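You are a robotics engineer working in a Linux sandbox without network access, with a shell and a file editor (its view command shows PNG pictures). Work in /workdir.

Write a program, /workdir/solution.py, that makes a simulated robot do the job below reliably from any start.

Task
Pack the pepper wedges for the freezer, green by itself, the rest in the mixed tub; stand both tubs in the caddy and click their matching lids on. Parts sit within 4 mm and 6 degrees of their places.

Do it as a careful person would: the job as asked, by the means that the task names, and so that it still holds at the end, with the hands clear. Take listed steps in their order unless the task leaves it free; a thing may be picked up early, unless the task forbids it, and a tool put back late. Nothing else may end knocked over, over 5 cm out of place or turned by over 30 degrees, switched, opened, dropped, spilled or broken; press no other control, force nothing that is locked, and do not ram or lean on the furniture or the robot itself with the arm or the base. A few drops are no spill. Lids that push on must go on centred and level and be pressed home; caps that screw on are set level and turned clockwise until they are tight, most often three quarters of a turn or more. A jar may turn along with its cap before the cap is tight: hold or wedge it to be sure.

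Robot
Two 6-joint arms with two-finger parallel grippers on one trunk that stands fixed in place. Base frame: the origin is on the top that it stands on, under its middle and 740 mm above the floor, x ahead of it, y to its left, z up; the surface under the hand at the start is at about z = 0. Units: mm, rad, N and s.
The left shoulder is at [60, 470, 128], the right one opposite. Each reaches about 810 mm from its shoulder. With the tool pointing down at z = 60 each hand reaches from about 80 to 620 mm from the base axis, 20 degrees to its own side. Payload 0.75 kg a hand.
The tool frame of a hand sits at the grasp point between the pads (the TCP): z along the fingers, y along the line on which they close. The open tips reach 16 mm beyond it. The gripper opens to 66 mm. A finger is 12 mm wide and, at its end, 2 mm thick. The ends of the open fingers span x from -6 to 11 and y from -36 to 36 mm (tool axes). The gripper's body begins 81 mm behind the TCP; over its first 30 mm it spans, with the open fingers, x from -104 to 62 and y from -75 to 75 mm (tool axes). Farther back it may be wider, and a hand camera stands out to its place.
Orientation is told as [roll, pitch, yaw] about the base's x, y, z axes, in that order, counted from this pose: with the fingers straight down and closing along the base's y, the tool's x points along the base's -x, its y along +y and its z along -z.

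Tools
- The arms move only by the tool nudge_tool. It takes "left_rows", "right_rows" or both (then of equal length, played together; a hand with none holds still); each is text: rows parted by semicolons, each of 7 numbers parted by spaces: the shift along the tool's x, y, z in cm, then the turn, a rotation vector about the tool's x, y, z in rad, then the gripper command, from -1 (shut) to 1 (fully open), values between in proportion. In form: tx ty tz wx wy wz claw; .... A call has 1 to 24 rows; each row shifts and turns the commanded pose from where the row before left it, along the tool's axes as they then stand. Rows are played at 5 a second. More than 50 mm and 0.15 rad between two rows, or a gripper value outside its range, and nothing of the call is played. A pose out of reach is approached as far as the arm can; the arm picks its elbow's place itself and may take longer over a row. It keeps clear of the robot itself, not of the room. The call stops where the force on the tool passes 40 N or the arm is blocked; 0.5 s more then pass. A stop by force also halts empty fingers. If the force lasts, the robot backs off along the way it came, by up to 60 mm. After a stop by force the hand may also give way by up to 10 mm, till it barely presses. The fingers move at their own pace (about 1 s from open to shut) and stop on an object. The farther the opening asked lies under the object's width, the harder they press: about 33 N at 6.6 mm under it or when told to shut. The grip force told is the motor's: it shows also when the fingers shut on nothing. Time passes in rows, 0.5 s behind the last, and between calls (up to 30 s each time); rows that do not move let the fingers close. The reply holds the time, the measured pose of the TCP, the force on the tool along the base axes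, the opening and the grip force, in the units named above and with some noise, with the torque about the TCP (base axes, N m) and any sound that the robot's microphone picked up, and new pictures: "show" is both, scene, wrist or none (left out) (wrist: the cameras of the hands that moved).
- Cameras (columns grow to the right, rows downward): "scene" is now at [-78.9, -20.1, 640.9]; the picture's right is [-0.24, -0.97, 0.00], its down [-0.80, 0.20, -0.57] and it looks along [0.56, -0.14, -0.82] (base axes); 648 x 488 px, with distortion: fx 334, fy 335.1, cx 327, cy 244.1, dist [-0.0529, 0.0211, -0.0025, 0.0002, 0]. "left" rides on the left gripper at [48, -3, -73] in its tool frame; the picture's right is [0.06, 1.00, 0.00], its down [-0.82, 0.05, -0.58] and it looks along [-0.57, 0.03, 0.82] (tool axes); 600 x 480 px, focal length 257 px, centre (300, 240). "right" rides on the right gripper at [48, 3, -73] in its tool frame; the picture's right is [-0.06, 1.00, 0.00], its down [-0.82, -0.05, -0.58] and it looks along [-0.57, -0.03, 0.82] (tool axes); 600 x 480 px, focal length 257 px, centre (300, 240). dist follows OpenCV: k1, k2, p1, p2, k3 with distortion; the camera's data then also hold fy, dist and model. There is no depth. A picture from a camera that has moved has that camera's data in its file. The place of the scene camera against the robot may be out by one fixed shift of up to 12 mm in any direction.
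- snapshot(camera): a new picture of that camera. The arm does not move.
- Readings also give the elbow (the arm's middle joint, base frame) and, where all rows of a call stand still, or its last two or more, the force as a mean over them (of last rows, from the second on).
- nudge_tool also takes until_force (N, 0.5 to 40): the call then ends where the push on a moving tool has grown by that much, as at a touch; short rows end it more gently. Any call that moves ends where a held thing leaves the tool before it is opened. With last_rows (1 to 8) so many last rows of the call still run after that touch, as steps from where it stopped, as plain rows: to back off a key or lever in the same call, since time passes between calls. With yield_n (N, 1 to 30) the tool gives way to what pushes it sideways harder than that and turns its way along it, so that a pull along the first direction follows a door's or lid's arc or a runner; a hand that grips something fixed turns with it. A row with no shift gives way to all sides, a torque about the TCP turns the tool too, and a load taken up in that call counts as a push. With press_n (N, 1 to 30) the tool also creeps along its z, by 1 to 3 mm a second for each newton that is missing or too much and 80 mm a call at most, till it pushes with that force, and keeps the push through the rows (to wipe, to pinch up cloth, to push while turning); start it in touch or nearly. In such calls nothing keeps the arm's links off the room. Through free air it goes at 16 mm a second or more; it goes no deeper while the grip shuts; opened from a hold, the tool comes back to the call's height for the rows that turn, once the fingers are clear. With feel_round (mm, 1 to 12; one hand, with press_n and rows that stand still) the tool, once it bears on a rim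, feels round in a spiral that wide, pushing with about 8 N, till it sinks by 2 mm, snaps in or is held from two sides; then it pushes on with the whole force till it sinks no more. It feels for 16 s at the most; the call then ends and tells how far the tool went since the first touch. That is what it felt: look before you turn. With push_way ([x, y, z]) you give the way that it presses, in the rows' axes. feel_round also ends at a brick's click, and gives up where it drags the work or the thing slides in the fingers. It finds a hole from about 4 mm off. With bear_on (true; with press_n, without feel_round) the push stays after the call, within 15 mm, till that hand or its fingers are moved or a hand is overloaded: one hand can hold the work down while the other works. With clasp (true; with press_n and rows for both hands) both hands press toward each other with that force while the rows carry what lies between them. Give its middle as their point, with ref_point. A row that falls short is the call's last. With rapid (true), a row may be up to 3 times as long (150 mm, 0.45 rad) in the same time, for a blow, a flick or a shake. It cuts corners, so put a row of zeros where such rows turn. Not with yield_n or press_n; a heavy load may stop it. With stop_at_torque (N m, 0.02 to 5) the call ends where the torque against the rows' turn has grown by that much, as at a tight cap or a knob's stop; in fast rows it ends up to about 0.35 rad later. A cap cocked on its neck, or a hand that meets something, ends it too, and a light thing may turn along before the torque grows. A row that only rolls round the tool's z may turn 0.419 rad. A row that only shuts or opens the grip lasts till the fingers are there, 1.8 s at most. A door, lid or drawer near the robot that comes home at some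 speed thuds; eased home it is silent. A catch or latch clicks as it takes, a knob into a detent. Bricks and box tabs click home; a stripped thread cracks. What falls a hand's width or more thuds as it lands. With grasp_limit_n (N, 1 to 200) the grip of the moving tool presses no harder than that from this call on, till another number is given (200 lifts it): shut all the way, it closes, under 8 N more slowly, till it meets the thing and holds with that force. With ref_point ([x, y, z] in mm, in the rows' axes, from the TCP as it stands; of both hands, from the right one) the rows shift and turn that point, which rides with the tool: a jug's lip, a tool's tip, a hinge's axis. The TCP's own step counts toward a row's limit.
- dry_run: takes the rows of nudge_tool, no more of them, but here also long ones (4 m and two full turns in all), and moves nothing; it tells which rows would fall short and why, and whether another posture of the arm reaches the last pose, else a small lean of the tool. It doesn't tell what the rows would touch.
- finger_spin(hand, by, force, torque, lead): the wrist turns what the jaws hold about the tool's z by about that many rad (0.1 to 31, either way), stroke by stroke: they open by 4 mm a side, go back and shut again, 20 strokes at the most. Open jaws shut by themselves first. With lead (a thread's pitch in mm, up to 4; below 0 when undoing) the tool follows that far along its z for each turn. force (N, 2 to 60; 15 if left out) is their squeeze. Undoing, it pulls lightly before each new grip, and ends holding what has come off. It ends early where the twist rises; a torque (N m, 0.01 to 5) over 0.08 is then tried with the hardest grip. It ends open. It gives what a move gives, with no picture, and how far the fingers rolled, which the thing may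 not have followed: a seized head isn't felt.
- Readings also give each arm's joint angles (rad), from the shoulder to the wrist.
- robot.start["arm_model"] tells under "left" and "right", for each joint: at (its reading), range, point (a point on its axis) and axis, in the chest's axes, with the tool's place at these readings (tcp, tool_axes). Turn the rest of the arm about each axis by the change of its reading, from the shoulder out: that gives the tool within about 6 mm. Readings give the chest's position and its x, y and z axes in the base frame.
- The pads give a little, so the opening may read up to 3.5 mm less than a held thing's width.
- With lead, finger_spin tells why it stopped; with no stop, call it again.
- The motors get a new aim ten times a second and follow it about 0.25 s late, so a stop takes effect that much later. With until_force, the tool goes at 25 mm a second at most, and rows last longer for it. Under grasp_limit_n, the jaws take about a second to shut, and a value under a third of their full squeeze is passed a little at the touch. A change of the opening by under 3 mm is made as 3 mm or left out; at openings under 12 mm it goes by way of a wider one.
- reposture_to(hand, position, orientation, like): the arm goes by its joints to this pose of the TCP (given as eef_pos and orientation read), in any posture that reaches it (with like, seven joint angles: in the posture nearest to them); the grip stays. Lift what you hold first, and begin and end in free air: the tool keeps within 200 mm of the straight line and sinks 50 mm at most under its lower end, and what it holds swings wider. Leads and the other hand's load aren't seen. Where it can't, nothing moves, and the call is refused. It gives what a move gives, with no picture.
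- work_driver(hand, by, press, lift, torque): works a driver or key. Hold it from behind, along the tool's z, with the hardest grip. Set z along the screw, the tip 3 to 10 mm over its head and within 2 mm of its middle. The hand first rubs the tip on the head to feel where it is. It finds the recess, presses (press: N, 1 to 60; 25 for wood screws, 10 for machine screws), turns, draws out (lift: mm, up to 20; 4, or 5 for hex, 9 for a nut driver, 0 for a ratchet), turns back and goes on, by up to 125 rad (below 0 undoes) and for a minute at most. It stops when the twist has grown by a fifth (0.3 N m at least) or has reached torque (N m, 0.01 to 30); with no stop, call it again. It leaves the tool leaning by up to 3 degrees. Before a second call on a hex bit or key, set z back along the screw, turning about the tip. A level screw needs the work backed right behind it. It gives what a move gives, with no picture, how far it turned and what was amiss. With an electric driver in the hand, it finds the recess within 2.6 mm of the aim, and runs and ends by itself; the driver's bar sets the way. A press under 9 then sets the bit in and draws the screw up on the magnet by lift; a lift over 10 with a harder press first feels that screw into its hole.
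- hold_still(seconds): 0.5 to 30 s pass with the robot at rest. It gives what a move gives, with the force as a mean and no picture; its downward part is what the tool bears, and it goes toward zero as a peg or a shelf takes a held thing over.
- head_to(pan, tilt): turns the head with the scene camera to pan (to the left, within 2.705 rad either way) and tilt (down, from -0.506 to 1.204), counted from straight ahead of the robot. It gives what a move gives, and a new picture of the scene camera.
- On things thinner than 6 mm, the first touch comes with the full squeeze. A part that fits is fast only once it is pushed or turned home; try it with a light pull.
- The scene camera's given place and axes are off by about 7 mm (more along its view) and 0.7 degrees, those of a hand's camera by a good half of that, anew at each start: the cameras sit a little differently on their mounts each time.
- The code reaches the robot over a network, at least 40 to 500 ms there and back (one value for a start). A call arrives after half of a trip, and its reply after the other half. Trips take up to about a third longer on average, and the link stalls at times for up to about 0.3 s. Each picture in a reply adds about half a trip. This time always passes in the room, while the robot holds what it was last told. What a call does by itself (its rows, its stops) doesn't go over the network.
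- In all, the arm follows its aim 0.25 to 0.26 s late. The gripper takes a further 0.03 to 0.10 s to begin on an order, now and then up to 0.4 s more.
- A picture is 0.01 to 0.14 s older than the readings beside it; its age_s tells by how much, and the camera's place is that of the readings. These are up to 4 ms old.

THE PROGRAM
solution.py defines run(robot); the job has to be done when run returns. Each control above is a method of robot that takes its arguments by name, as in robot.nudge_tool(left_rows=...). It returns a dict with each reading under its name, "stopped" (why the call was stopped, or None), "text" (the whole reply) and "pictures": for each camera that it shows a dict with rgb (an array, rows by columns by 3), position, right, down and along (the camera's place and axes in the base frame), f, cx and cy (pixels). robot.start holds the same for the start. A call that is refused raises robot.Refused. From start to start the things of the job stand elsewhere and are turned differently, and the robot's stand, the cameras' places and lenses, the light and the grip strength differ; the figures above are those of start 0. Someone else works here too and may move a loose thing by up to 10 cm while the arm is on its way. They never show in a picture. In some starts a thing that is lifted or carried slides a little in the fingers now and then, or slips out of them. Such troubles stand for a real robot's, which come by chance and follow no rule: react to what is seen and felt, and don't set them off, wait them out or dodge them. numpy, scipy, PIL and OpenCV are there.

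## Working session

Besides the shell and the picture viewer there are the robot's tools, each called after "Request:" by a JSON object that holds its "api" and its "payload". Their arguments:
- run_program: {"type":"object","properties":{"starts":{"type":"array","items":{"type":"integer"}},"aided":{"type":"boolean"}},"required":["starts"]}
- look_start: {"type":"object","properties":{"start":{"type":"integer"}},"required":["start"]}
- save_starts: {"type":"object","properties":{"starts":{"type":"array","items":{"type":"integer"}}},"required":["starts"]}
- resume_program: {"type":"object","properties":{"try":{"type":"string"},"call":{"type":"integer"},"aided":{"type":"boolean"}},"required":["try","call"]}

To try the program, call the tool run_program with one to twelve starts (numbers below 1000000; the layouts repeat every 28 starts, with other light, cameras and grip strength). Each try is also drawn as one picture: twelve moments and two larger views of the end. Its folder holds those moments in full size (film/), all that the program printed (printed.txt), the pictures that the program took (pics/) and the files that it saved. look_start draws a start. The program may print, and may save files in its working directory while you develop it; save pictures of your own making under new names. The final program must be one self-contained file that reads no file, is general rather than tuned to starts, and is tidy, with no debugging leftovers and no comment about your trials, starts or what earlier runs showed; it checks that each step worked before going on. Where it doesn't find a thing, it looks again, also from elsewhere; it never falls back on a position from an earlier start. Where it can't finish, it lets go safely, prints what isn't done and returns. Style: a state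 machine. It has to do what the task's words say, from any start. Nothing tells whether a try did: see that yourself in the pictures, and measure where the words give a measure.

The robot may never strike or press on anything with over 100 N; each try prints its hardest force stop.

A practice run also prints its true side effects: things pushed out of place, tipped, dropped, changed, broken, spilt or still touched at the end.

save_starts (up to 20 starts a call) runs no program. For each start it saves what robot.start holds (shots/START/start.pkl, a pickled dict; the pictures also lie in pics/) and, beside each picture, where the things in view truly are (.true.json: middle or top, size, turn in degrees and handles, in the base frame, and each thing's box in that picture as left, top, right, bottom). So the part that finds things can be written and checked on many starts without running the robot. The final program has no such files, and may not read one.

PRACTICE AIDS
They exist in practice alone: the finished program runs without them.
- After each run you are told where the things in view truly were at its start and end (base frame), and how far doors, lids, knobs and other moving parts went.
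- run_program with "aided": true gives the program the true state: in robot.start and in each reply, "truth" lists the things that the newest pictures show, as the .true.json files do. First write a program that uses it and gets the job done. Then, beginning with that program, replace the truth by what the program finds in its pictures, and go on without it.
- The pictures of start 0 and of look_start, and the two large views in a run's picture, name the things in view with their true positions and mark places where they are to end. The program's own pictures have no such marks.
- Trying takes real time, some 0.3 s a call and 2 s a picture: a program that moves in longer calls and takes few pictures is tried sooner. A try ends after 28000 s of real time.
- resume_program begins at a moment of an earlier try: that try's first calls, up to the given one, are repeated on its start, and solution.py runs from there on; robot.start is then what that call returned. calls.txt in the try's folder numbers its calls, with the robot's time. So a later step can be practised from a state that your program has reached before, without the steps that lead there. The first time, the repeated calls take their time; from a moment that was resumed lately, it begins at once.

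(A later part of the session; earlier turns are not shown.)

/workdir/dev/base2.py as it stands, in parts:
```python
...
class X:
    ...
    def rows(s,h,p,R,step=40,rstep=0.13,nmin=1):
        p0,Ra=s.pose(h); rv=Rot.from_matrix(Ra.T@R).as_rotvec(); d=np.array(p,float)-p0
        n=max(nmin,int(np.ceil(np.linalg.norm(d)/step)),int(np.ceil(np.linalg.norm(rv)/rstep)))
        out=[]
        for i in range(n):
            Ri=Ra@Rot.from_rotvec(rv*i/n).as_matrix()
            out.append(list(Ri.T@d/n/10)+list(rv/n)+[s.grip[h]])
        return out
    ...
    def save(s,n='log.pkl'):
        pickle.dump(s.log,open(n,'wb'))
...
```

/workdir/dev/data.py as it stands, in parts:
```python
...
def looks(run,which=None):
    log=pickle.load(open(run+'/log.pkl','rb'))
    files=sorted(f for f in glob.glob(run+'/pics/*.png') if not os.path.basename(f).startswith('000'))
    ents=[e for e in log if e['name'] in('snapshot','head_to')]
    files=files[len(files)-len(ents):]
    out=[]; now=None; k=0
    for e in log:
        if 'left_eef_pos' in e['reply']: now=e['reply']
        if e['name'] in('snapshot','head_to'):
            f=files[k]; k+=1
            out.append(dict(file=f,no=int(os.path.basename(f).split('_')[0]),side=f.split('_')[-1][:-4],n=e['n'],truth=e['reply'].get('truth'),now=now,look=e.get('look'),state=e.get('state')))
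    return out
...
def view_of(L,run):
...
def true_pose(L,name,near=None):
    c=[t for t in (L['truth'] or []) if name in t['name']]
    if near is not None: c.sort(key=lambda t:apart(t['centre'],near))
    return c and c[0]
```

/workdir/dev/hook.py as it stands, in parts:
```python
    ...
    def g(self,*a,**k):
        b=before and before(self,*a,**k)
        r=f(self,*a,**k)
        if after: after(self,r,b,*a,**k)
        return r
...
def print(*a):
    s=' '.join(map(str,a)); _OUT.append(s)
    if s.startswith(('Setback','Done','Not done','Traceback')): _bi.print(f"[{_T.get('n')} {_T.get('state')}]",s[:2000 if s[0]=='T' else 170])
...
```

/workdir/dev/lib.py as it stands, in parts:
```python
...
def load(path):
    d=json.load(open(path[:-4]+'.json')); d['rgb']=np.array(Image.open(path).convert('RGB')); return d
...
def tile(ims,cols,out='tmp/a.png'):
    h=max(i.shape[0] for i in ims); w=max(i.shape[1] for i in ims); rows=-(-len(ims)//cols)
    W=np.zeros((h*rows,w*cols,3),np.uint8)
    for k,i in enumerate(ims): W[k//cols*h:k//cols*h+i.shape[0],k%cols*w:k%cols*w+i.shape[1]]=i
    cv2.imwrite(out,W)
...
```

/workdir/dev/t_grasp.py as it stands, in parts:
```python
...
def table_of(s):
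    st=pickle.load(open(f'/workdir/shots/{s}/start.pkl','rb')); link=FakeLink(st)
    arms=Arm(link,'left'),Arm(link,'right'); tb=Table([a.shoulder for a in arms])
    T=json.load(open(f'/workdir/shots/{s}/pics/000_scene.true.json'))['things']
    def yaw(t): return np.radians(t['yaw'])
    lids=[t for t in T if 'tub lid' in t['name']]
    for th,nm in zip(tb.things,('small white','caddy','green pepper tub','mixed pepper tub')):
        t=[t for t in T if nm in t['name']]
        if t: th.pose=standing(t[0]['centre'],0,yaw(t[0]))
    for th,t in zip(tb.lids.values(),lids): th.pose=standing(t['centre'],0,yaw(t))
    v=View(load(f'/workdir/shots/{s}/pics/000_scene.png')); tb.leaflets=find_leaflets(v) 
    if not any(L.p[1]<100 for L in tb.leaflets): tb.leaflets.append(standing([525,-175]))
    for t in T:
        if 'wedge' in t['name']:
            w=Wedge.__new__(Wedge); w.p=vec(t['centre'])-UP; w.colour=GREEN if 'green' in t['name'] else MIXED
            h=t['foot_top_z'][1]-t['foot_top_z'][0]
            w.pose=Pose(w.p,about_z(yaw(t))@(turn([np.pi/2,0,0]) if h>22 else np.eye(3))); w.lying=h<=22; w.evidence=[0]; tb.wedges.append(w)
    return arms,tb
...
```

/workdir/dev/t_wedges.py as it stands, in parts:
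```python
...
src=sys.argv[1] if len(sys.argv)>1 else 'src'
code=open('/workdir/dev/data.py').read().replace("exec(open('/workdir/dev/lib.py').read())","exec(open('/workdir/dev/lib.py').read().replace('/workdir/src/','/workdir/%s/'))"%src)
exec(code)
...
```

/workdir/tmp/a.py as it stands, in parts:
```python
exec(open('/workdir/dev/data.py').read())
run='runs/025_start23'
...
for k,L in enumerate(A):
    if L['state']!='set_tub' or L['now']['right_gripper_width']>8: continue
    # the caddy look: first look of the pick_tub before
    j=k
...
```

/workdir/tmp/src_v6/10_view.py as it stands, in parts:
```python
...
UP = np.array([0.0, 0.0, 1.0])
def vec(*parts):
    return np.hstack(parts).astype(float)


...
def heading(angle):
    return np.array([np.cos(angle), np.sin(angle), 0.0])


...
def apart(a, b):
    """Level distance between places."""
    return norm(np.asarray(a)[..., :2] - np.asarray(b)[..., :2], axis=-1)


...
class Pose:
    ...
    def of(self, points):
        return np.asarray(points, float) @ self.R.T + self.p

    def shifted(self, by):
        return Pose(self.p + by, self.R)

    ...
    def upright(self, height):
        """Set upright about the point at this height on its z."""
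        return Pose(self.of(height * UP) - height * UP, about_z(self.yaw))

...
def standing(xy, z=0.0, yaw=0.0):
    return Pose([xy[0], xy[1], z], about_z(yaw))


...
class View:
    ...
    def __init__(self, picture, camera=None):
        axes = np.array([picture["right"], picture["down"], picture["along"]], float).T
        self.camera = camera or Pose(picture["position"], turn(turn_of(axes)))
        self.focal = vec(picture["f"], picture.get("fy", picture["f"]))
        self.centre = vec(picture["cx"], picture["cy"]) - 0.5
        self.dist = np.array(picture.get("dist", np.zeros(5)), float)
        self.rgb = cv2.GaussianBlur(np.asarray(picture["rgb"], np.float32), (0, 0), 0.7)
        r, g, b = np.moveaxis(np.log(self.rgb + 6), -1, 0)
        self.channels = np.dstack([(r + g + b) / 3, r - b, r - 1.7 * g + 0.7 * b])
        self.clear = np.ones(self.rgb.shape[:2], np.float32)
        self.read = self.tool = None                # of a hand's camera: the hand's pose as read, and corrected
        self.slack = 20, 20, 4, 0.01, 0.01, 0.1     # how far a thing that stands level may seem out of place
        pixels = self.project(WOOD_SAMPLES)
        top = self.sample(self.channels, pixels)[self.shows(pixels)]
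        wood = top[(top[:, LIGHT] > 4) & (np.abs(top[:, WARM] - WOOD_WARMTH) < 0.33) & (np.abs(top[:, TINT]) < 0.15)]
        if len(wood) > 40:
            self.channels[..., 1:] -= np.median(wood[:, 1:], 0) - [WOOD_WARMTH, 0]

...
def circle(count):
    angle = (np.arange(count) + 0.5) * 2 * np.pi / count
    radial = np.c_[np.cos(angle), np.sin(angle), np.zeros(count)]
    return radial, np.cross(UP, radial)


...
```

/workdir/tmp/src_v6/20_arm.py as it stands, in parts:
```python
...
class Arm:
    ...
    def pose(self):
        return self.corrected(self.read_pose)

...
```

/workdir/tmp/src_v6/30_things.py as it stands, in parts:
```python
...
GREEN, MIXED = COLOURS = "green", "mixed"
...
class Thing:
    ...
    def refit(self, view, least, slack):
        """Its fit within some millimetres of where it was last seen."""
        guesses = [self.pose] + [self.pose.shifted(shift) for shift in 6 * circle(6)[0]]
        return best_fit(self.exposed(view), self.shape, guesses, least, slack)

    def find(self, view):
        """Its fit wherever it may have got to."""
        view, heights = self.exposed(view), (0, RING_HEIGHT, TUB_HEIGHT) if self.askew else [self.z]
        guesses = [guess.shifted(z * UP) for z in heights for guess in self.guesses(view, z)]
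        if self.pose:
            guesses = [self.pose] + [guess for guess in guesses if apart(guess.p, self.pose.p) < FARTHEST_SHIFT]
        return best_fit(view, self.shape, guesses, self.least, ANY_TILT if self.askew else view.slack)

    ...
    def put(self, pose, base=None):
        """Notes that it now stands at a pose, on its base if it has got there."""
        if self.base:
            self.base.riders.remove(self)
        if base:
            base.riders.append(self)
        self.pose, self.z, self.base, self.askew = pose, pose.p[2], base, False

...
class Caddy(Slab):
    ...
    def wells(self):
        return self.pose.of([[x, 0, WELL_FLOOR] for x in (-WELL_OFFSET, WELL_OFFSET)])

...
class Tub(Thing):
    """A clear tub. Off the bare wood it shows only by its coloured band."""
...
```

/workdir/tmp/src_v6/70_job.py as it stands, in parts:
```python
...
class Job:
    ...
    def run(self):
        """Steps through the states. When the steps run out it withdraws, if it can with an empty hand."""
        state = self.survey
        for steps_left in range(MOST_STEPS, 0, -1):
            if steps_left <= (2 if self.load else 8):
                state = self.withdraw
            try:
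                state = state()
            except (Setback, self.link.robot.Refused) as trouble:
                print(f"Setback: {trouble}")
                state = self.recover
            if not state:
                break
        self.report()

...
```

```bash
cd /workdir; python3 - <<'E'
p='src/30_things.py'
s=open(p).read()
old="""        guesses = [self.pose] + [self.pose.shifted(shift) for shift in 6 * circle(6)[0]]
"""
new="""        guesses = [self.pose.shifted(shift) for shift in np.vstack([0 * UP, 6 * circle(6)[0], 13 * circle(12)[0]])]
"""
assert old in s
s=s.replace(old,new).replace('"""Its fit within some millimetres of where it was last seen."""','"""Its fit within a finger\'s width of where it was last seen."""')
open(p,'w').write(s)
E
cat > dev/t_refit.py <<'E'
exec(open('/workdir/dev/data.py').read())
import time
rng=np.random.default_rng(0); good=[]; bad=[]; far=[]
for run in sorted(glob.glob('runs/02[0-9]_start*')):
    if not os.path.exists(run+'/log.pkl'): continue
    A=looks(run)
    for k,L in enumerate(A):
        if L['state']!='set_tub' or L['now']['right_gripper_width']>8: continue
        j=k
        while A[j-1]['state'] in('pick_tub','set_tub'): j-=1
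        t=true_pose(A[j],'caddy')
        if not t: continue
        v0=view_of(A[j],run); v0.slack=(20,20,4,.02,.02,.1); c=Caddy(); c.pose=standing(t['centre'],0,np.radians(t['yaw']))
        f0=c.find(v0)
        if not f0: print('no prior',L['file']); continue
        P=f0.pose.upright(0); c.pose=P
        rider=[u for u in A[j]['truth'] if 'pepper tub' in u['name'] and apart(u['centre'],c.wells).min()<15]
        def setp(Q):
            c.pose=Q; c.riders=[]
            if rider: tub=Tub(GREEN); tub.put(standing(c.wells[np.argmin(apart(rider[0]['centre'],P.of([[-57,0,0],[57,0,0]])))],4),c)
        v=view_of(L,run); setp(P); t0=time.time()
        f=c.refit(v,0.0,(8,8,2,.012,.012,.05)); dt=time.time()-t0
        setp(f.pose.upright(0).shifted(15*heading(rng.uniform(0,7))));  g=c.refit(v,0.0,(8,8,2,.012,.012,.05))
        setp(P.shifted(rng.uniform(40,100)*heading(rng.uniform(0,7)))); h=c.refit(v,0.0,(8,8,2,.012,.012,.05))
        print(L['file'],len(rider),'%.2f'%f.merit,f.pose.p-P.p,'| 15 off %.2f %.1f'%(g.merit,apart(g.pose.p,f.pose.p)),'| far %.2f'%(h.merit if h else 0),'%.1fs'%dt)
E
python3 dev/t_refit.py
```

```text
runs/020_start10/pics/236_right.png 0 0.33 [-2.12  0.38 -1.51] | 15 off 0.35 0.1 | far 0.05 0.4s
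runs/020_start10/pics/259_right.png 1 0.33 [-5.87 -0.54 -1.91] | 15 off 0.33 0.2 | far 0.07 0.3s
runs/020_start11/pics/316_right.png 0 0.42 [ 1.27 -1.78 -0.74] | 15 off 0.42 0.0 | far 0.07 0.3s
runs/020_start11/pics/339_right.png 1 0.26 [ 3.66 -0.74 -2.62] | 15 off 0.30 1.2 | far 0.05 0.6s
runs/020_start6/pics/254_right.png 0 0.39 [-0.68  3.26  0.36] | 15 off 0.39 0.0 | far 0.05 0.8s
runs/020_start6/pics/280_right.png 1 0.32 [ 3.13 -3.86  0.94] | 15 off 0.31 0.1 | far 0.06 0.3s
runs/020_start8/pics/267_right.png 0 0.37 [-0.46  2.05 -0.66] | 15 off 0.38 0.2 | far 0.13 0.4s
runs/020_start8/pics/292_right.png 1 0.39 [-1.45 -1.91 -0.95] | 15 off 0.39 0.0 | far 0.06 0.3s
runs/020_start9/pics/242_right.png 0 0.35 [-2.86  1.76 -0.02] | 15 off 0.35 0.0 | far 0.12 0.3s
runs/020_start9/pics/265_right.png 1 0.32 [-2.02 -0.41  0.64] | 15 off 0.33 0.1 | far 0.03 0.3s
runs/021_start11/pics/275_right.png 0 0.40 [ 0.46 -1.69  0.56] | 15 off 0.37 0.6 | far 0.06 0.3s
runs/021_start11/pics/298_right.png 1 0.28 [ 3.61 -0.29 -1.23] | 15 off 0.28 0.1 | far 0.06 0.3s
runs/021_start12/pics/373_right.png 0 0.39 [-1.65  1.65 -0.33] | 15 off 0.39 0.3 | far 0.08 0.4s
runs/021_start12/pics/397_right.png 1 0.32 [-2.81  6.04 -0.29] | 15 off 0.29 0.1 | far 0.04 0.3s
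runs/021_start16/pics/256_right.png 0 0.26 [ 0.31 -2.8  -1.52] | 15 off 0.27 1.8 | far 0.09 0.3s
runs/021_start16/pics/279_right.png 1 0.32 [-1.96 -0.1   0.49] | 15 off 0.32 0.0 | far 0.04 0.3s
runs/021_start19/pics/321_right.png 0 0.37 [-1.26 -3.87 -1.4 ] | 15 off 0.37 0.0 | far 0.09 0.3s
runs/021_start19/pics/345_right.png 1 0.32 [-0.24  0.82 -1.15] | 15 off 0.34 0.0 | far 0.15 0.3s
runs/021_start25/pics/206_right.png 0 0.35 [-2.3  -1.91 -2.15] | 15 off 0.31 0.1 | far 0.04 0.3s
runs/021_start25/pics/230_right.png 1 0.31 [8.35 1.86 0.38] | 15 off 0.33 0.0 | far 0.08 0.3s
runs/022_start12/pics/255_right.png 0 0.39 [-1.24  2.42 -0.86] | 15 off 0.36 0.2 | far 0.05 0.4s
runs/022_start12/pics/278_right.png 1 0.31 [-2.67  6.58 -0.31] | 15 off 0.28 0.0 | far 0.07 0.5s
runs/022_start14/pics/223_right.png 0 0.42 [-0.45  3.48  2.35] | 15 off 0.43 0.0 | far 0.06 0.6s
runs/022_start14/pics/247_right.png 1 0.32 [ 0.68 -4.84 -1.27] | 15 off 0.33 0.0 | far 0.09 0.3s
runs/022_start18/pics/254_right.png 0 0.35 [-4.   -1.17  0.4 ] | 15 off 0.36 0.2 | far 0.04 0.3s
runs/022_start18/pics/277_right.png 1 0.31 [7.92 0.58 0.08] | 15 off 0.31 0.1 | far 0.10 0.3s
runs/022_start19/pics/245_right.png 0 0.30 [-0.83 -4.23 -0.87] | 15 off 0.31 0.0 | far 0.06 0.3s
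runs/022_start19/pics/272_right.png 1 0.37 [-1.5   1.07 -0.65] | 15 off 0.37 0.1 | far 0.04 0.3s
runs/022_start21/pics/312_right.png 0 0.34 [-1.44 -1.33 -3.19] | 15 off 0.37 0.2 | far 0.05 0.3s
runs/022_start21/pics/336_right.png 1 0.25 [0.58 2.81 1.8 ] | 15 off 0.27 0.2 | far 0.07 0.3s
runs/025_start1018/pics/238_right.png 0 0.39 [-1.57  0.02 -1.14] | 15 off 0.39 0.1 | far 0.07 0.4s
runs/025_start1018/pics/261_right.png 1 0.34 [-7.9  -0.66 -1.33] | 15 off 0.32 0.0 | far 0.06 0.3s
runs/025_start1041/pics/230_right.png 0 0.36 [-0.26  1.67 -0.48] | 15 off 0.35 0.3 | far 0.08 0.3s
runs/025_start1041/pics/253_right.png 1 0.30 [-0.56 -0.78 -0.39] | 15 off 0.30 0.0 | far 0.06 0.3s
runs/025_start22/pics/265_right.png 0 0.40 [-0.06  0.78 -0.88] | 15 off 0.39 0.0 | far 0.06 0.4s
runs/025_start22/pics/287_right.png 1 0.30 [1.83 0.18 0.72] | 15 off 0.33 1.1 | far 0.05 0.3s
runs/025_start23/pics/266_right.png 0 0.41 [ 0.07 -0.56 -1.09] | 15 off 0.40 0.0 | far 0.05 0.3s
runs/025_start23/pics/289_right.png 1 0.26 [ -6.07 -11.25  -0.62] | 15 off 0.25 1.4 | far 0.06 0.3s
runs/025_start23/pics/311_right.png 1 0.27 [-5.89 -9.84 -2.73] | 15 off 0.32 0.4 | far 0.06 0.3s
runs/025_start23/pics/334_right.png 1 0.27 [ -5.53 -10.83  -0.65] | 15 off 0.24 1.1 | far 0.06 0.3s
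runs/025_start23/pics/357_right.png 1 0.25 [ -4.73 -10.    -3.11] | 15 off 0.28 0.4 | far 0.06 0.3s
runs/025_start23/pics/380_right.png 1 0.27 [ -6.26 -11.45  -0.26] | 15 off 0.27 0.3 | far 0.11 0.3s
runs/025_start23/pics/403_right.png 1 0.30 [-5.04 -9.23 -3.28] | 15 off 0.31 0.2 | far 0.05 0.3s
runs/025_start23/pics/426_right.png 1 0.25 [ -5.55 -11.26  -0.82] | 15 off 0.29 0.3 | far 0.05 0.3s
runs/025_start23/pics/448_right.png 1 0.27 [ -5.26 -10.15  -2.86] | 15 off 0.28 0.8 | far 0.09 0.3s
runs/025_start23/pics/470_right.png 1 0.25 [ -5.1  -10.96  -2.23] | 15 off 0.27 0.3 | far 0.06 0.3s
runs/025_start23/pics/492_right.png 1 0.26 [-5.25 -9.55 -3.18] | 15 off 0.28 0.8 | far 0.05 0.6s
runs/025_start24/pics/287_right.png 0 0.36 [-0.41  1.47  0.45] | 15 off 0.36 0.0 | far 0.05 0.4s
runs/025_start24/pics/310_right.png 1 0.33 [ 1.9  -1.16  1.54] | 15 off 0.31 0.2 | far 0.06 0.3s
```

View /workdir/runs/025_start23/film.png

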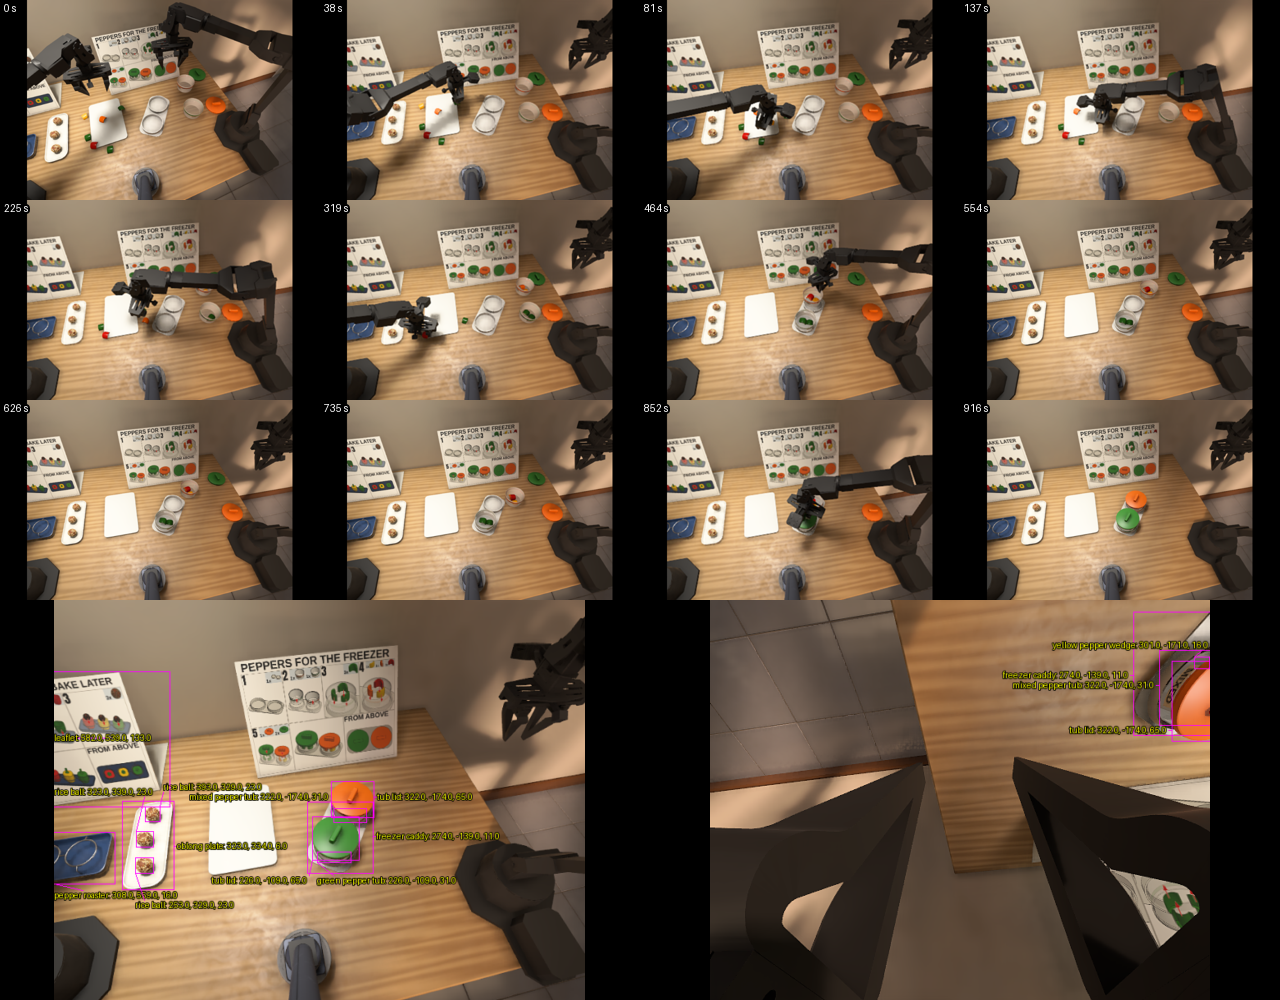

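View /workdir/start0/pics/000_scene.png

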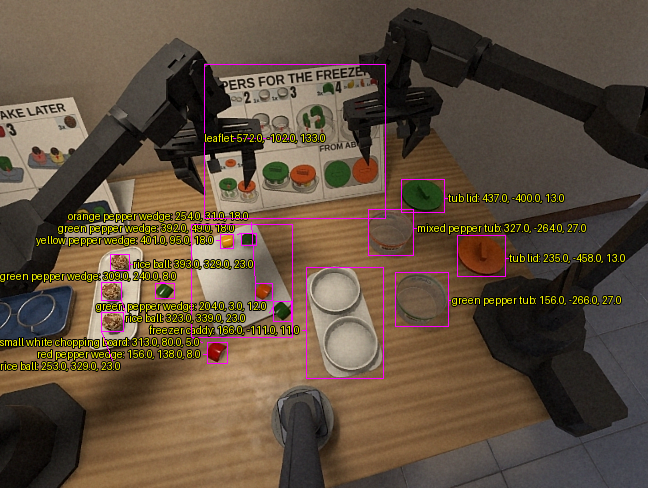

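```bash
cd /workdir; python3 - <<'E'
p='src/70_job.py'
s=open(p).read()
old="""            except (Setback, self.link.robot.Refused) as trouble:
"""
new="""            except (Setback, self.link.robot.Refused, np.linalg.LinAlgError, cv2.error) as trouble:
"""
assert old in s
s=s.replace(old,new)
open(p,'w').write(s)
E
./build.sh; cp -r src tmp/src_v7; python3 -m pyflakes solution.py 2>&1 | head; grep -n "#" solution.py | grep -v -- '-----' | cut -c1-170; cat dev/ends.py; head -20 runs/025_start23/calls.txt
```

```text
python3.13: No module named pyflakes
121:        self.read = self.tool = None                # of a hand's camera: the hand's pose as read, and corrected
122:        self.slack = 20, 20, 4, 0.01, 0.01, 0.1     # how far a thing that stands level may seem out of place
257:            rows = rows[rows[:, 9] != LIGHT]        # from afar, shading misleads
278:TIP = 16.0          # from the TCP to the fingertips
279:PAD = 3.0           # the pads' middle along the tool's x
281:WRIST = 200.0       # from the TCP back to the wrist
282:SPAN = 585.0        # from the shoulder to the wrist, with the elbow still a little bent
283:NEAREST = 140.0     # from the base joint's axis to the wrist
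285:INWARD_LIMIT = 1.31     # how far the base joint turns toward the trunk
286:# By how much friction makes each joint trail and its load makes it sag: rad, and rad for each mm of reach.
589:TABLE = np.array([[10.0, -660.0], [700.0, 440.0]])      # the part of the top that is searched
659:LID_SEAT = 48.0         # from a tub's bottom to that of its lid, clicked on
661:FARTHEST_SHIFT = 220.0  # how far from its last place a thing is looked for
672:        self.pose, self.z = None, 0.0       # where it was last seen, and the height at which it stands
673:        self.base, self.riders = None, []   # what it has been put in or on, and what has been put on it
674:        self.askew = False                  # whether it may lie at any height and tilt, as after a fall
811:        if norm(eye - BAND_HEIGHT * UP) < 110:      # from so near, the band has two edges
843:        self.moved = False      # whether it has been put down in a better place
844:        self.clicked = False    # whether it has been heard to click on
1000:ARM_FOOT = (105.0, 30.0), (72.0, 200.0)     # radius and height of its plate and of its column
1129:# The wedge's axis to close along, the pads' place on its z, the tips' height over the floor, and a cost.
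1247:WEDGES_EACH = 3         # by the leaflet
1250:WEDGE_LEEWAY = 10.5     # a fingertip may come down on the board's edge
1291:        self.tries = []         # where the taking of a wedge has been tried in vain, and along which line
1292:        self.handovers = []     # where the left hand has laid wedges down for the right one
1548:        arm.press(2, 1.2)       # the floor is felt more surely than seen
1553:            arm.rise(2)     # the tips may drag on the floor
"""ends.py RUN -> tmp/ends.png with the last moment of each start"""
import sys,glob
sys.path.insert(0,'/workdir/dev')
from PIL import Image, ImageDraw
ds=sorted(glob.glob(f'/workdir/runs/{sys.argv[1]}_start*'))
ims=[]
for d in ds:
    im=Image.open(d+'/film.png').convert('RGB')
    f=sorted(glob.glob(d+'/film/*.png'))[-1]
    im=Image.open(f).convert('RGB'); w,h=im.size
    im=im.crop((int(.1*w),int(.1*h),int(.9*w),int(.8*h))); ImageDraw.Draw(im).text((3,3),d.split('/')[-1],fill=(255,255,0)); ims.append(im)
w,h=ims[0].size; cols=3; W=Image.new('RGB',(w*cols,h*(-(-len(ims)//cols))))
for k,i in enumerate(ims): W.paste(i,(k%cols*w,k//cols*h))
W.save('/workdir/tmp/ends.png')
1 3.4 s nudge_tool
2 6.1 s nudge_tool
3 7.3 s head_to
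4 11.3 s nudge_tool
5 11.4 s snapshot
6 15.0 s nudge_tool
7 18.1 s nudge_tool
8 18.2 s snapshot
9 20.8 s nudge_tool
10 20.9 s snapshot
11 23.3 s nudge_tool
12 23.4 s snapshot
13 26.0 s nudge_tool
14 27.1 s head_to
15 32.2 s nudge_tool
16 32.4 s snapshot
17 35.2 s nudge_tool
18 35.4 s snapshot
19 37.6 s nudge_tool
20 39.2 s nudge_tool
```

Request:
{"api": "run_program", "payload": {"starts": [2000,2001,2002,2003,2004]}}

```text
start 2000: the program ran to its end; ended at 585 s after 313 calls; force stops 0; side effects: none; picture: runs/026_start2000/film.png
truly, at the start (base frame, mm): freezer caddy middle [345.0, -120.0, 11.0], turned -8.0 degrees; green pepper tub middle [201.0, -307.0, 27.0], turned 89.0 degrees; mixed pepper tub middle [415.0, -268.0, 27.0], turned 84.0 degrees; green pepper wedge middle [193.0, 28.0, 23.0], turned -67.0 degrees; green pepper wedge middle [357.0, 220.0, 8.0], turned 173.0 degrees; green pepper wedge middle [322.0, 70.0, 18.0], turned 4.0 degrees; red pepper wedge middle [171.0, 122.0, 18.0], turned 107.0 degrees; orange pepper wedge middle [238.0, 8.0, 18.0], turned -125.0 degrees; yellow pepper wedge middle [495.0, 124.0, 8.0], turned 170.0 degrees; tub lid middle [445.0, -426.0, 13.0], turned 178.0 degrees; tub lid middle [242.0, -454.0, 13.0], turned -146.0 degrees; small white chopping board middle [262.0, 76.0, 5.0], turned -82.0 degrees; leaflet middle [582.0, -121.0, 133.0], turned -90.0 degrees; rice ball middle [393.0, 329.0, 23.0], turned 50.0 degrees; rice ball middle [323.0, 339.0, 23.0], turned -20.0 degrees; rice ball middle [253.0, 329.0, 23.0], turned -90.0 degrees
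truly, at the end (base frame, mm): freezer caddy middle [348.0, -121.0, 11.0], turned -8.0 degrees; green pepper tub middle [403.0, -130.0, 31.0], turned 72.0 degrees; mixed pepper tub middle [291.0, -114.0, 31.0], turned 114.0 degrees; green pepper wedge middle [399.0, -106.0, 15.0], turned 27.0 degrees; green pepper wedge middle [389.0, -144.0, 16.0], turned 28.0 degrees; orange pepper wedge middle [282.0, -133.0, 16.0], turned -120.0 degrees; tub lid middle [403.0, -130.0, 65.0], turned 171.0 degrees; tub lid middle [291.0, -114.0, 65.0], turned 171.0 degrees; rice ball middle [323.0, 339.0, 23.0], turned -20.0 degrees; rice ball middle [253.0, 329.0, 23.0], turned -90.0 degrees; oblong plate middle [323.0, 334.0, 6.0], turned -90.0 degrees; rice ball middle [393.0, 329.0, 23.0], turned 50.0 degrees; leaflet middle [582.0, 539.0, 133.0], turned -90.0 degrees
Setback: a wedge is not where it was
Done: both tubs are packed, in the caddy and shut.

start 2001: the program ran to its end; ended at 600 s after 317 calls; force stops 0; side effects: none; picture: runs/026_start2001/film.png
truly, at the start (base frame, mm): freezer caddy middle [322.0, -104.0, 11.0], turned -14.0 degrees; green pepper tub middle [88.0, -228.0, 27.0], turned -87.0 degrees; mixed pepper tub middle [246.0, -296.0, 27.0], turned -97.0 degrees; green pepper wedge middle [174.0, 88.0, 18.0], turned 52.0 degrees; green pepper wedge middle [318.0, 238.0, 8.0], turned 109.0 degrees; green pepper wedge middle [330.0, 47.0, 18.0], turned -127.0 degrees; red pepper wedge middle [235.0, 239.0, 8.0], turned -69.0 degrees; orange pepper wedge middle [265.0, 70.0, 18.0], turned -35.0 degrees; yellow pepper wedge middle [428.0, 190.0, 8.0], turned 12.0 degrees; tub lid middle [437.0, -459.0, 13.0], turned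 0.0 degrees; tub lid middle [230.0, -467.0, 13.0], turned 9.0 degrees; small white chopping board middle [289.0, 109.0, 5.0], turned -91.0 degrees; leaflet middle [567.0, -122.0, 133.0], turned -90.0 degrees; rice ball middle [393.0, 329.0, 23.0], turned 50.0 degrees; rice ball middle [323.0, 339.0, 23.0], turned -20.0 degrees; rice ball middle [253.0, 329.0, 23.0], turned -90.0 degrees
truly, at the end (base frame, mm): freezer caddy middle [321.0, -105.0, 11.0], turned -14.0 degrees; green pepper tub middle [264.0, -92.0, 31.0], turned -101.0 degrees; mixed pepper tub middle [375.0, -120.0, 31.0], turned -128.0 degrees; orange pepper wedge middle [382.0, -118.0, 24.0], turned -167.0 degrees; yellow pepper wedge middle [354.0, -125.0, 16.0], turned -163.0 degrees; tub lid middle [264.0, -92.0, 65.0], turned -16.0 degrees; tub lid middle [375.0, -120.0, 65.0], turned -15.0 degrees; pepper roaster middle [308.0, 559.0, 16.0], turned -90.0 degrees; rice ball middle [323.0, 339.0, 23.0], turned -20.0 degrees; rice ball middle [253.0, 329.0, 23.0], turned -90.0 degrees; oblong plate middle [323.0, 334.0, 6.0], turned -90.0 degrees; rice ball middle [393.0, 329.0, 23.0], turned 50.0 degrees; leaflet middle [582.0, 539.0, 133.0], turned -90.0 degrees; bamboo chopping board middle [328.0, 821.0, 5.0], turned -90.0 degrees
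Done: both tubs are packed, in the caddy and shut.

start 2002: the program ran to its end; ended at 479 s after 264 calls; force stops 0; side effects: none; picture: runs/026_start2002/film.png
truly, at the start (base frame, mm): freezer caddy middle [324.0, -98.0, 11.0], turned 178.0 degrees; green pepper tub middle [130.0, -176.0, 27.0], turned -9.0 degrees; mixed pepper tub middle [369.0, -236.0, 27.0], turned -93.0 degrees; green pepper wedge middle [179.0, 26.0, 8.0], turned -98.0 degrees; green pepper wedge middle [290.0, 122.0, 18.0], turned 62.0 degrees; green pepper wedge middle [396.0, 47.0, 18.0], turned -73.0 degrees; red pepper wedge middle [236.0, 52.0, 18.0], turned -176.0 degrees; orange pepper wedge middle [295.0, 15.0, 18.0], turned 172.0 degrees; yellow pepper wedge middle [394.0, 190.0, 15.0], turned 133.0 degrees; tub lid middle [410.0, -424.0, 13.0], turned 58.0 degrees; tub lid middle [235.0, -316.0, 13.0], turned -77.0 degrees; small white chopping board middle [336.0, 99.0, 5.0], turned -81.0 degrees; leaflet middle [582.0, -121.0, 133.0], turned -90.0 degrees; rice ball middle [393.0, 329.0, 23.0], turned 50.0 degrees; rice ball middle [323.0, 339.0, 23.0], turned -20.0 degrees; rice ball middle [253.0, 329.0, 23.0], turned -90.0 degrees
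truly, at the end (base frame, mm): freezer caddy middle [324.0, -102.0, 11.0], turned 178.0 degrees; green pepper tub middle [380.0, -106.0, 31.0], turned -83.0 degrees; mixed pepper tub middle [265.0, -101.0, 31.0], turned -61.0 degrees; green pepper wedge middle [372.0, -125.0, 16.0], turned -120.0 degrees; green pepper wedge middle [396.0, -115.0, 22.0], turned 146.0 degrees; red pepper wedge middle [273.0, -85.0, 16.0], turned -113.0 degrees; yellow pepper wedge middle [245.0, -84.0, 21.0], turned 85.0 degrees; tub lid middle [380.0, -106.0, 65.0], turned 1.0 degrees; tub lid middle [265.0, -101.0, 65.0], turned -179.0 degrees; pepper roaster middle [308.0, 559.0, 16.0], turned -90.0 degrees; rice ball middle [323.0, 339.0, 23.0], turned -20.0 degrees; rice ball middle [253.0, 329.0, 23.0], turned -90.0 degrees; oblong plate middle [323.0, 334.0, 6.0], turned -90.0 degrees; rice ball middle [393.0, 329.0, 23.0], turned 50.0 degrees; leaflet middle [582.0, 539.0, 133.0], turned -90.0 degrees; cored green pepper middle [328.0, 776.0, 38.0], turned -78.0 degrees
Done: both tubs are packed, in the caddy and shut.

start 2003: the program ran to its end; ended at 568 s after 304 calls; force stops 0; side effects: none; picture: runs/026_start2003/film.png
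truly, at the start (base frame, mm): freezer caddy middle [324.0, -170.0, 11.0], turned -95.0 degrees; green pepper tub middle [95.0, -260.0, 27.0], turned -65.0 degrees; mixed pepper tub middle [385.0, -380.0, 27.0], turned -101.0 degrees; green pepper wedge middle [164.0, 72.0, 8.0], turned -140.0 degrees; green pepper wedge middle [274.0, 96.0, 18.0], turned -154.0 degrees; green pepper wedge middle [433.0, 78.0, 18.0], turned -137.0 degrees; red pepper wedge middle [183.0, 156.0, 8.0], turned -161.0 degrees; orange pepper wedge middle [259.0, 37.0, 18.0], turned -155.0 degrees; yellow pepper wedge middle [349.0, 156.0, 8.0], turned 89.0 degrees; tub lid middle [552.0, -501.0, 13.0], turned -123.0 degrees; tub lid middle [227.0, -475.0, 13.0], turned 18.0 degrees; small white chopping board middle [343.0, 47.0, 5.0], turned -90.0 degrees; rice ball middle [253.0, 279.0, 23.0], turned -90.0 degrees; rice ball middle [323.0, 289.0, 23.0], turned -20.0 degrees; rice ball middle [393.0, 279.0, 23.0], turned 50.0 degrees; oblong plate middle [323.0, 284.0, 6.0], turned -90.0 degrees
truly, at the end (base frame, mm): freezer caddy middle [323.0, -173.0, 11.0], turned -95.0 degrees; green pepper tub middle [329.0, -118.0, 31.0], turned -77.0 degrees; mixed pepper tub middle [318.0, -232.0, 31.0], turned -70.0 degrees; green pepper wedge middle [326.0, -98.0, 15.0], turned -88.0 degrees; orange pepper wedge middle [302.0, -248.0, 16.0], turned -129.0 degrees; tub lid middle [329.0, -118.0, 65.0], turned 85.0 degrees; tub lid middle [318.0, -232.0, 65.0], turned 86.0 degrees; pepper roaster middle [308.0, 509.0, 16.0], turned -90.0 degrees; rice ball middle [323.0, 289.0, 23.0], turned -20.0 degrees; rice ball middle [253.0, 279.0, 23.0], turned -90.0 degrees; oblong plate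 middle [323.0, 284.0, 6.0], turned -90.0 degrees; rice ball middle [393.0, 279.0, 23.0], turned 50.0 degrees; leaflet middle [582.0, 489.0, 133.0], turned -90.0 degrees; cored red pepper middle [416.0, 725.0, 38.0], turned -90.0 degrees; bamboo chopping board middle [328.0, 771.0, 5.0], turned -90.0 degrees
Done: both tubs are packed, in the caddy and shut.

start 2004: the program ran to its end; ended at 552 s after 299 calls; force stops 0; side effects: none; picture: runs/026_start2004/film.png
truly, at the start (base frame, mm): freezer caddy middle [274.0, -105.0, 11.0], turned -161.0 degrees; green pepper tub middle [275.0, -332.0, 27.0], turned -100.0 degrees; mixed pepper tub middle [401.0, -292.0, 27.0], turned -89.0 degrees; green pepper wedge middle [233.0, 29.0, 18.0], turned -176.0 degrees; green pepper wedge middle [280.0, 183.0, 13.0], turned -9.0 degrees; green pepper wedge middle [417.0, 39.0, 18.0], turned 5.0 degrees; red pepper wedge middle [301.0, 233.0, 8.0], turned 49.0 degrees; orange pepper wedge middle [356.0, 44.0, 18.0], turned 23.0 degrees; yellow pepper wedge middle [525.0, 174.0, 8.0], turned -168.0 degrees; tub lid middle [423.0, -432.0, 13.0], turned -129.0 degrees; tub lid middle [264.0, -476.0, 13.0], turned 106.0 degrees; small white chopping board middle [323.0, 89.0, 5.0], turned -85.0 degrees; leaflet middle [620.0, -120.0, 133.0], turned -87.0 degrees; rice ball middle [303.0, 329.0, 23.0], turned -90.0 degrees; rice ball middle [373.0, 339.0, 23.0], turned -20.0 degrees; rice ball middle [443.0, 329.0, 23.0], turned 50.0 degrees
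truly, at the end (base frame, mm): freezer caddy middle [276.0, -104.0, 11.0], turned -161.0 degrees; green pepper tub middle [331.0, -88.0, 31.0], turned -72.0 degrees; mixed pepper tub middle [223.0, -124.0, 31.0], turned -46.0 degrees; green pepper wedge middle [315.0, -70.0, 15.0], turned 86.0 degrees; red pepper wedge middle [229.0, -97.0, 23.0], turned 77.0 degrees; tub lid middle [331.0, -88.0, 65.0], turned -161.0 degrees; tub lid middle [223.0, -124.0, 65.0], turned -161.0 degrees; pepper roaster middle [358.0, 559.0, 16.0], turned -90.0 degrees; rice ball middle [303.0, 329.0, 23.0], turned -90.0 degrees; rice ball middle [373.0, 339.0, 23.0], turned -20.0 degrees; oblong plate middle [373.0, 334.0, 6.0], turned -90.0 degrees; rice ball middle [443.0, 329.0, 23.0], turned 50.0 degrees; cored green pepper middle [378.0, 776.0, 38.0], turned -78.0 degrees; leaflet middle [632.0, 539.0, 133.0], turned -90.0 degrees; cored red pepper middle [466.0, 775.0, 38.0], turned -90.0 degrees; bamboo chopping board middle [378.0, 821.0, 5.0], turned -90.0 degrees
Done: both tubs are packed, in the caddy and shut.
```

```bash
cd /workdir; cat > dev/verify.py <<'E'
"""verify.py RUN -> tmp/verify.png: for each start the tubs just after being stood in the caddy, and the last survey"""
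import sys,glob,os
from PIL import Image, ImageDraw
ds=sorted(glob.glob(f'/workdir/runs/{sys.argv[1]}_start*')); rows=[]
for d in ds:
    fs=sorted(glob.glob(d+'/pics/*.png'))
    ends=[i for i,f in enumerate(fs) if 'scene' in f and 'scene' not in fs[i-1] and i>3]
    row=[Image.open(fs[ends[k]-1]).convert('RGB').crop((120,20,480,320)) for k in (-4,-3)]
    row.append(Image.open(fs[ends[-1]]).convert('RGB').crop((40,100,600,400)))
    f=sorted(glob.glob(d+'/film/*.png'))[-1]; im=Image.open(f).convert('RGB'); w,h=im.size
    row.append(im.resize((w*300//h,300)))
    ImageDraw.Draw(row[0]).text((3,3),d.split('/')[-1],fill=(255,255,0)); rows.append(row)
W=Image.new('RGB',(sum(i.size[0] for i in rows[0]),300*len(rows)))
for r,row in enumerate(rows):
    x=0
    for i in row: W.paste(i,(x,300*r)); x+=i.size[0]
W.save('/workdir/tmp/verify.png')
E
python3 dev/verify.py 026
```

```text
(no output)
```

View /workdir/tmp/verify.png

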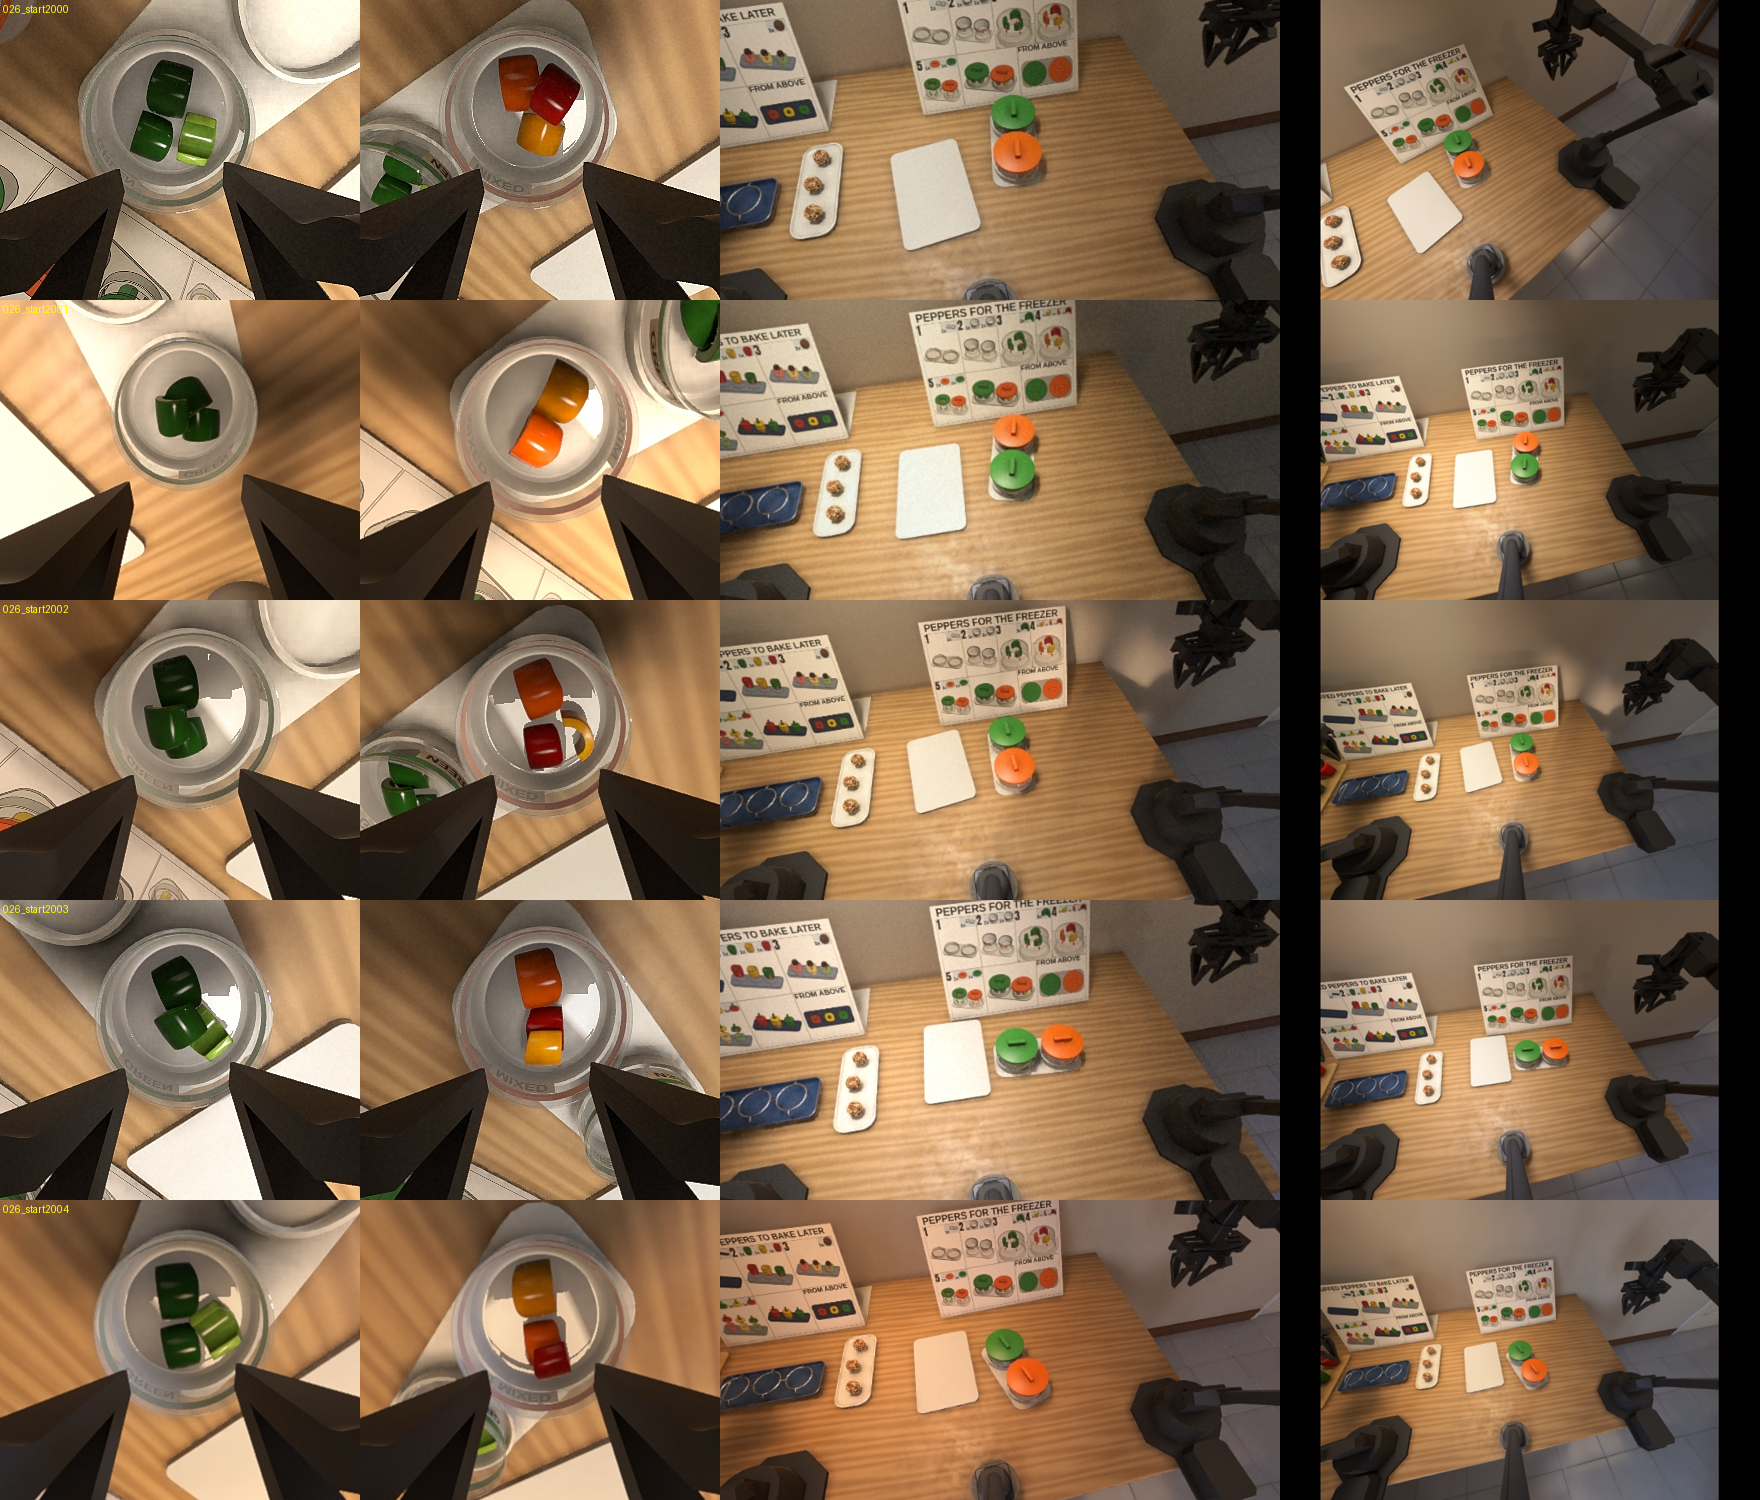

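```bash
cd /workdir; cat > tmp/a.py <<'E'
exec(open('/workdir/dev/lib.py').read())
ims=[]
for f in sorted(glob.glob('runs/026_start2001/pics/*right.png')):
    d=load(f); p=vec(d['position'])
    if apart(p,[246,-296])<90 or apart(p,[375,-120])<70 and int(os.path.basename(f)[:3])>270:
        im=d['rgb'][20:320,120:480,::-1].copy(); cv2.putText(im,f[-13:],(3,12),0,.45,(0,255,255)); ims.append(im)
print(len(ims)); tile(ims[:20],5)
E
python3 tmp/a.py
```

```text
13
```

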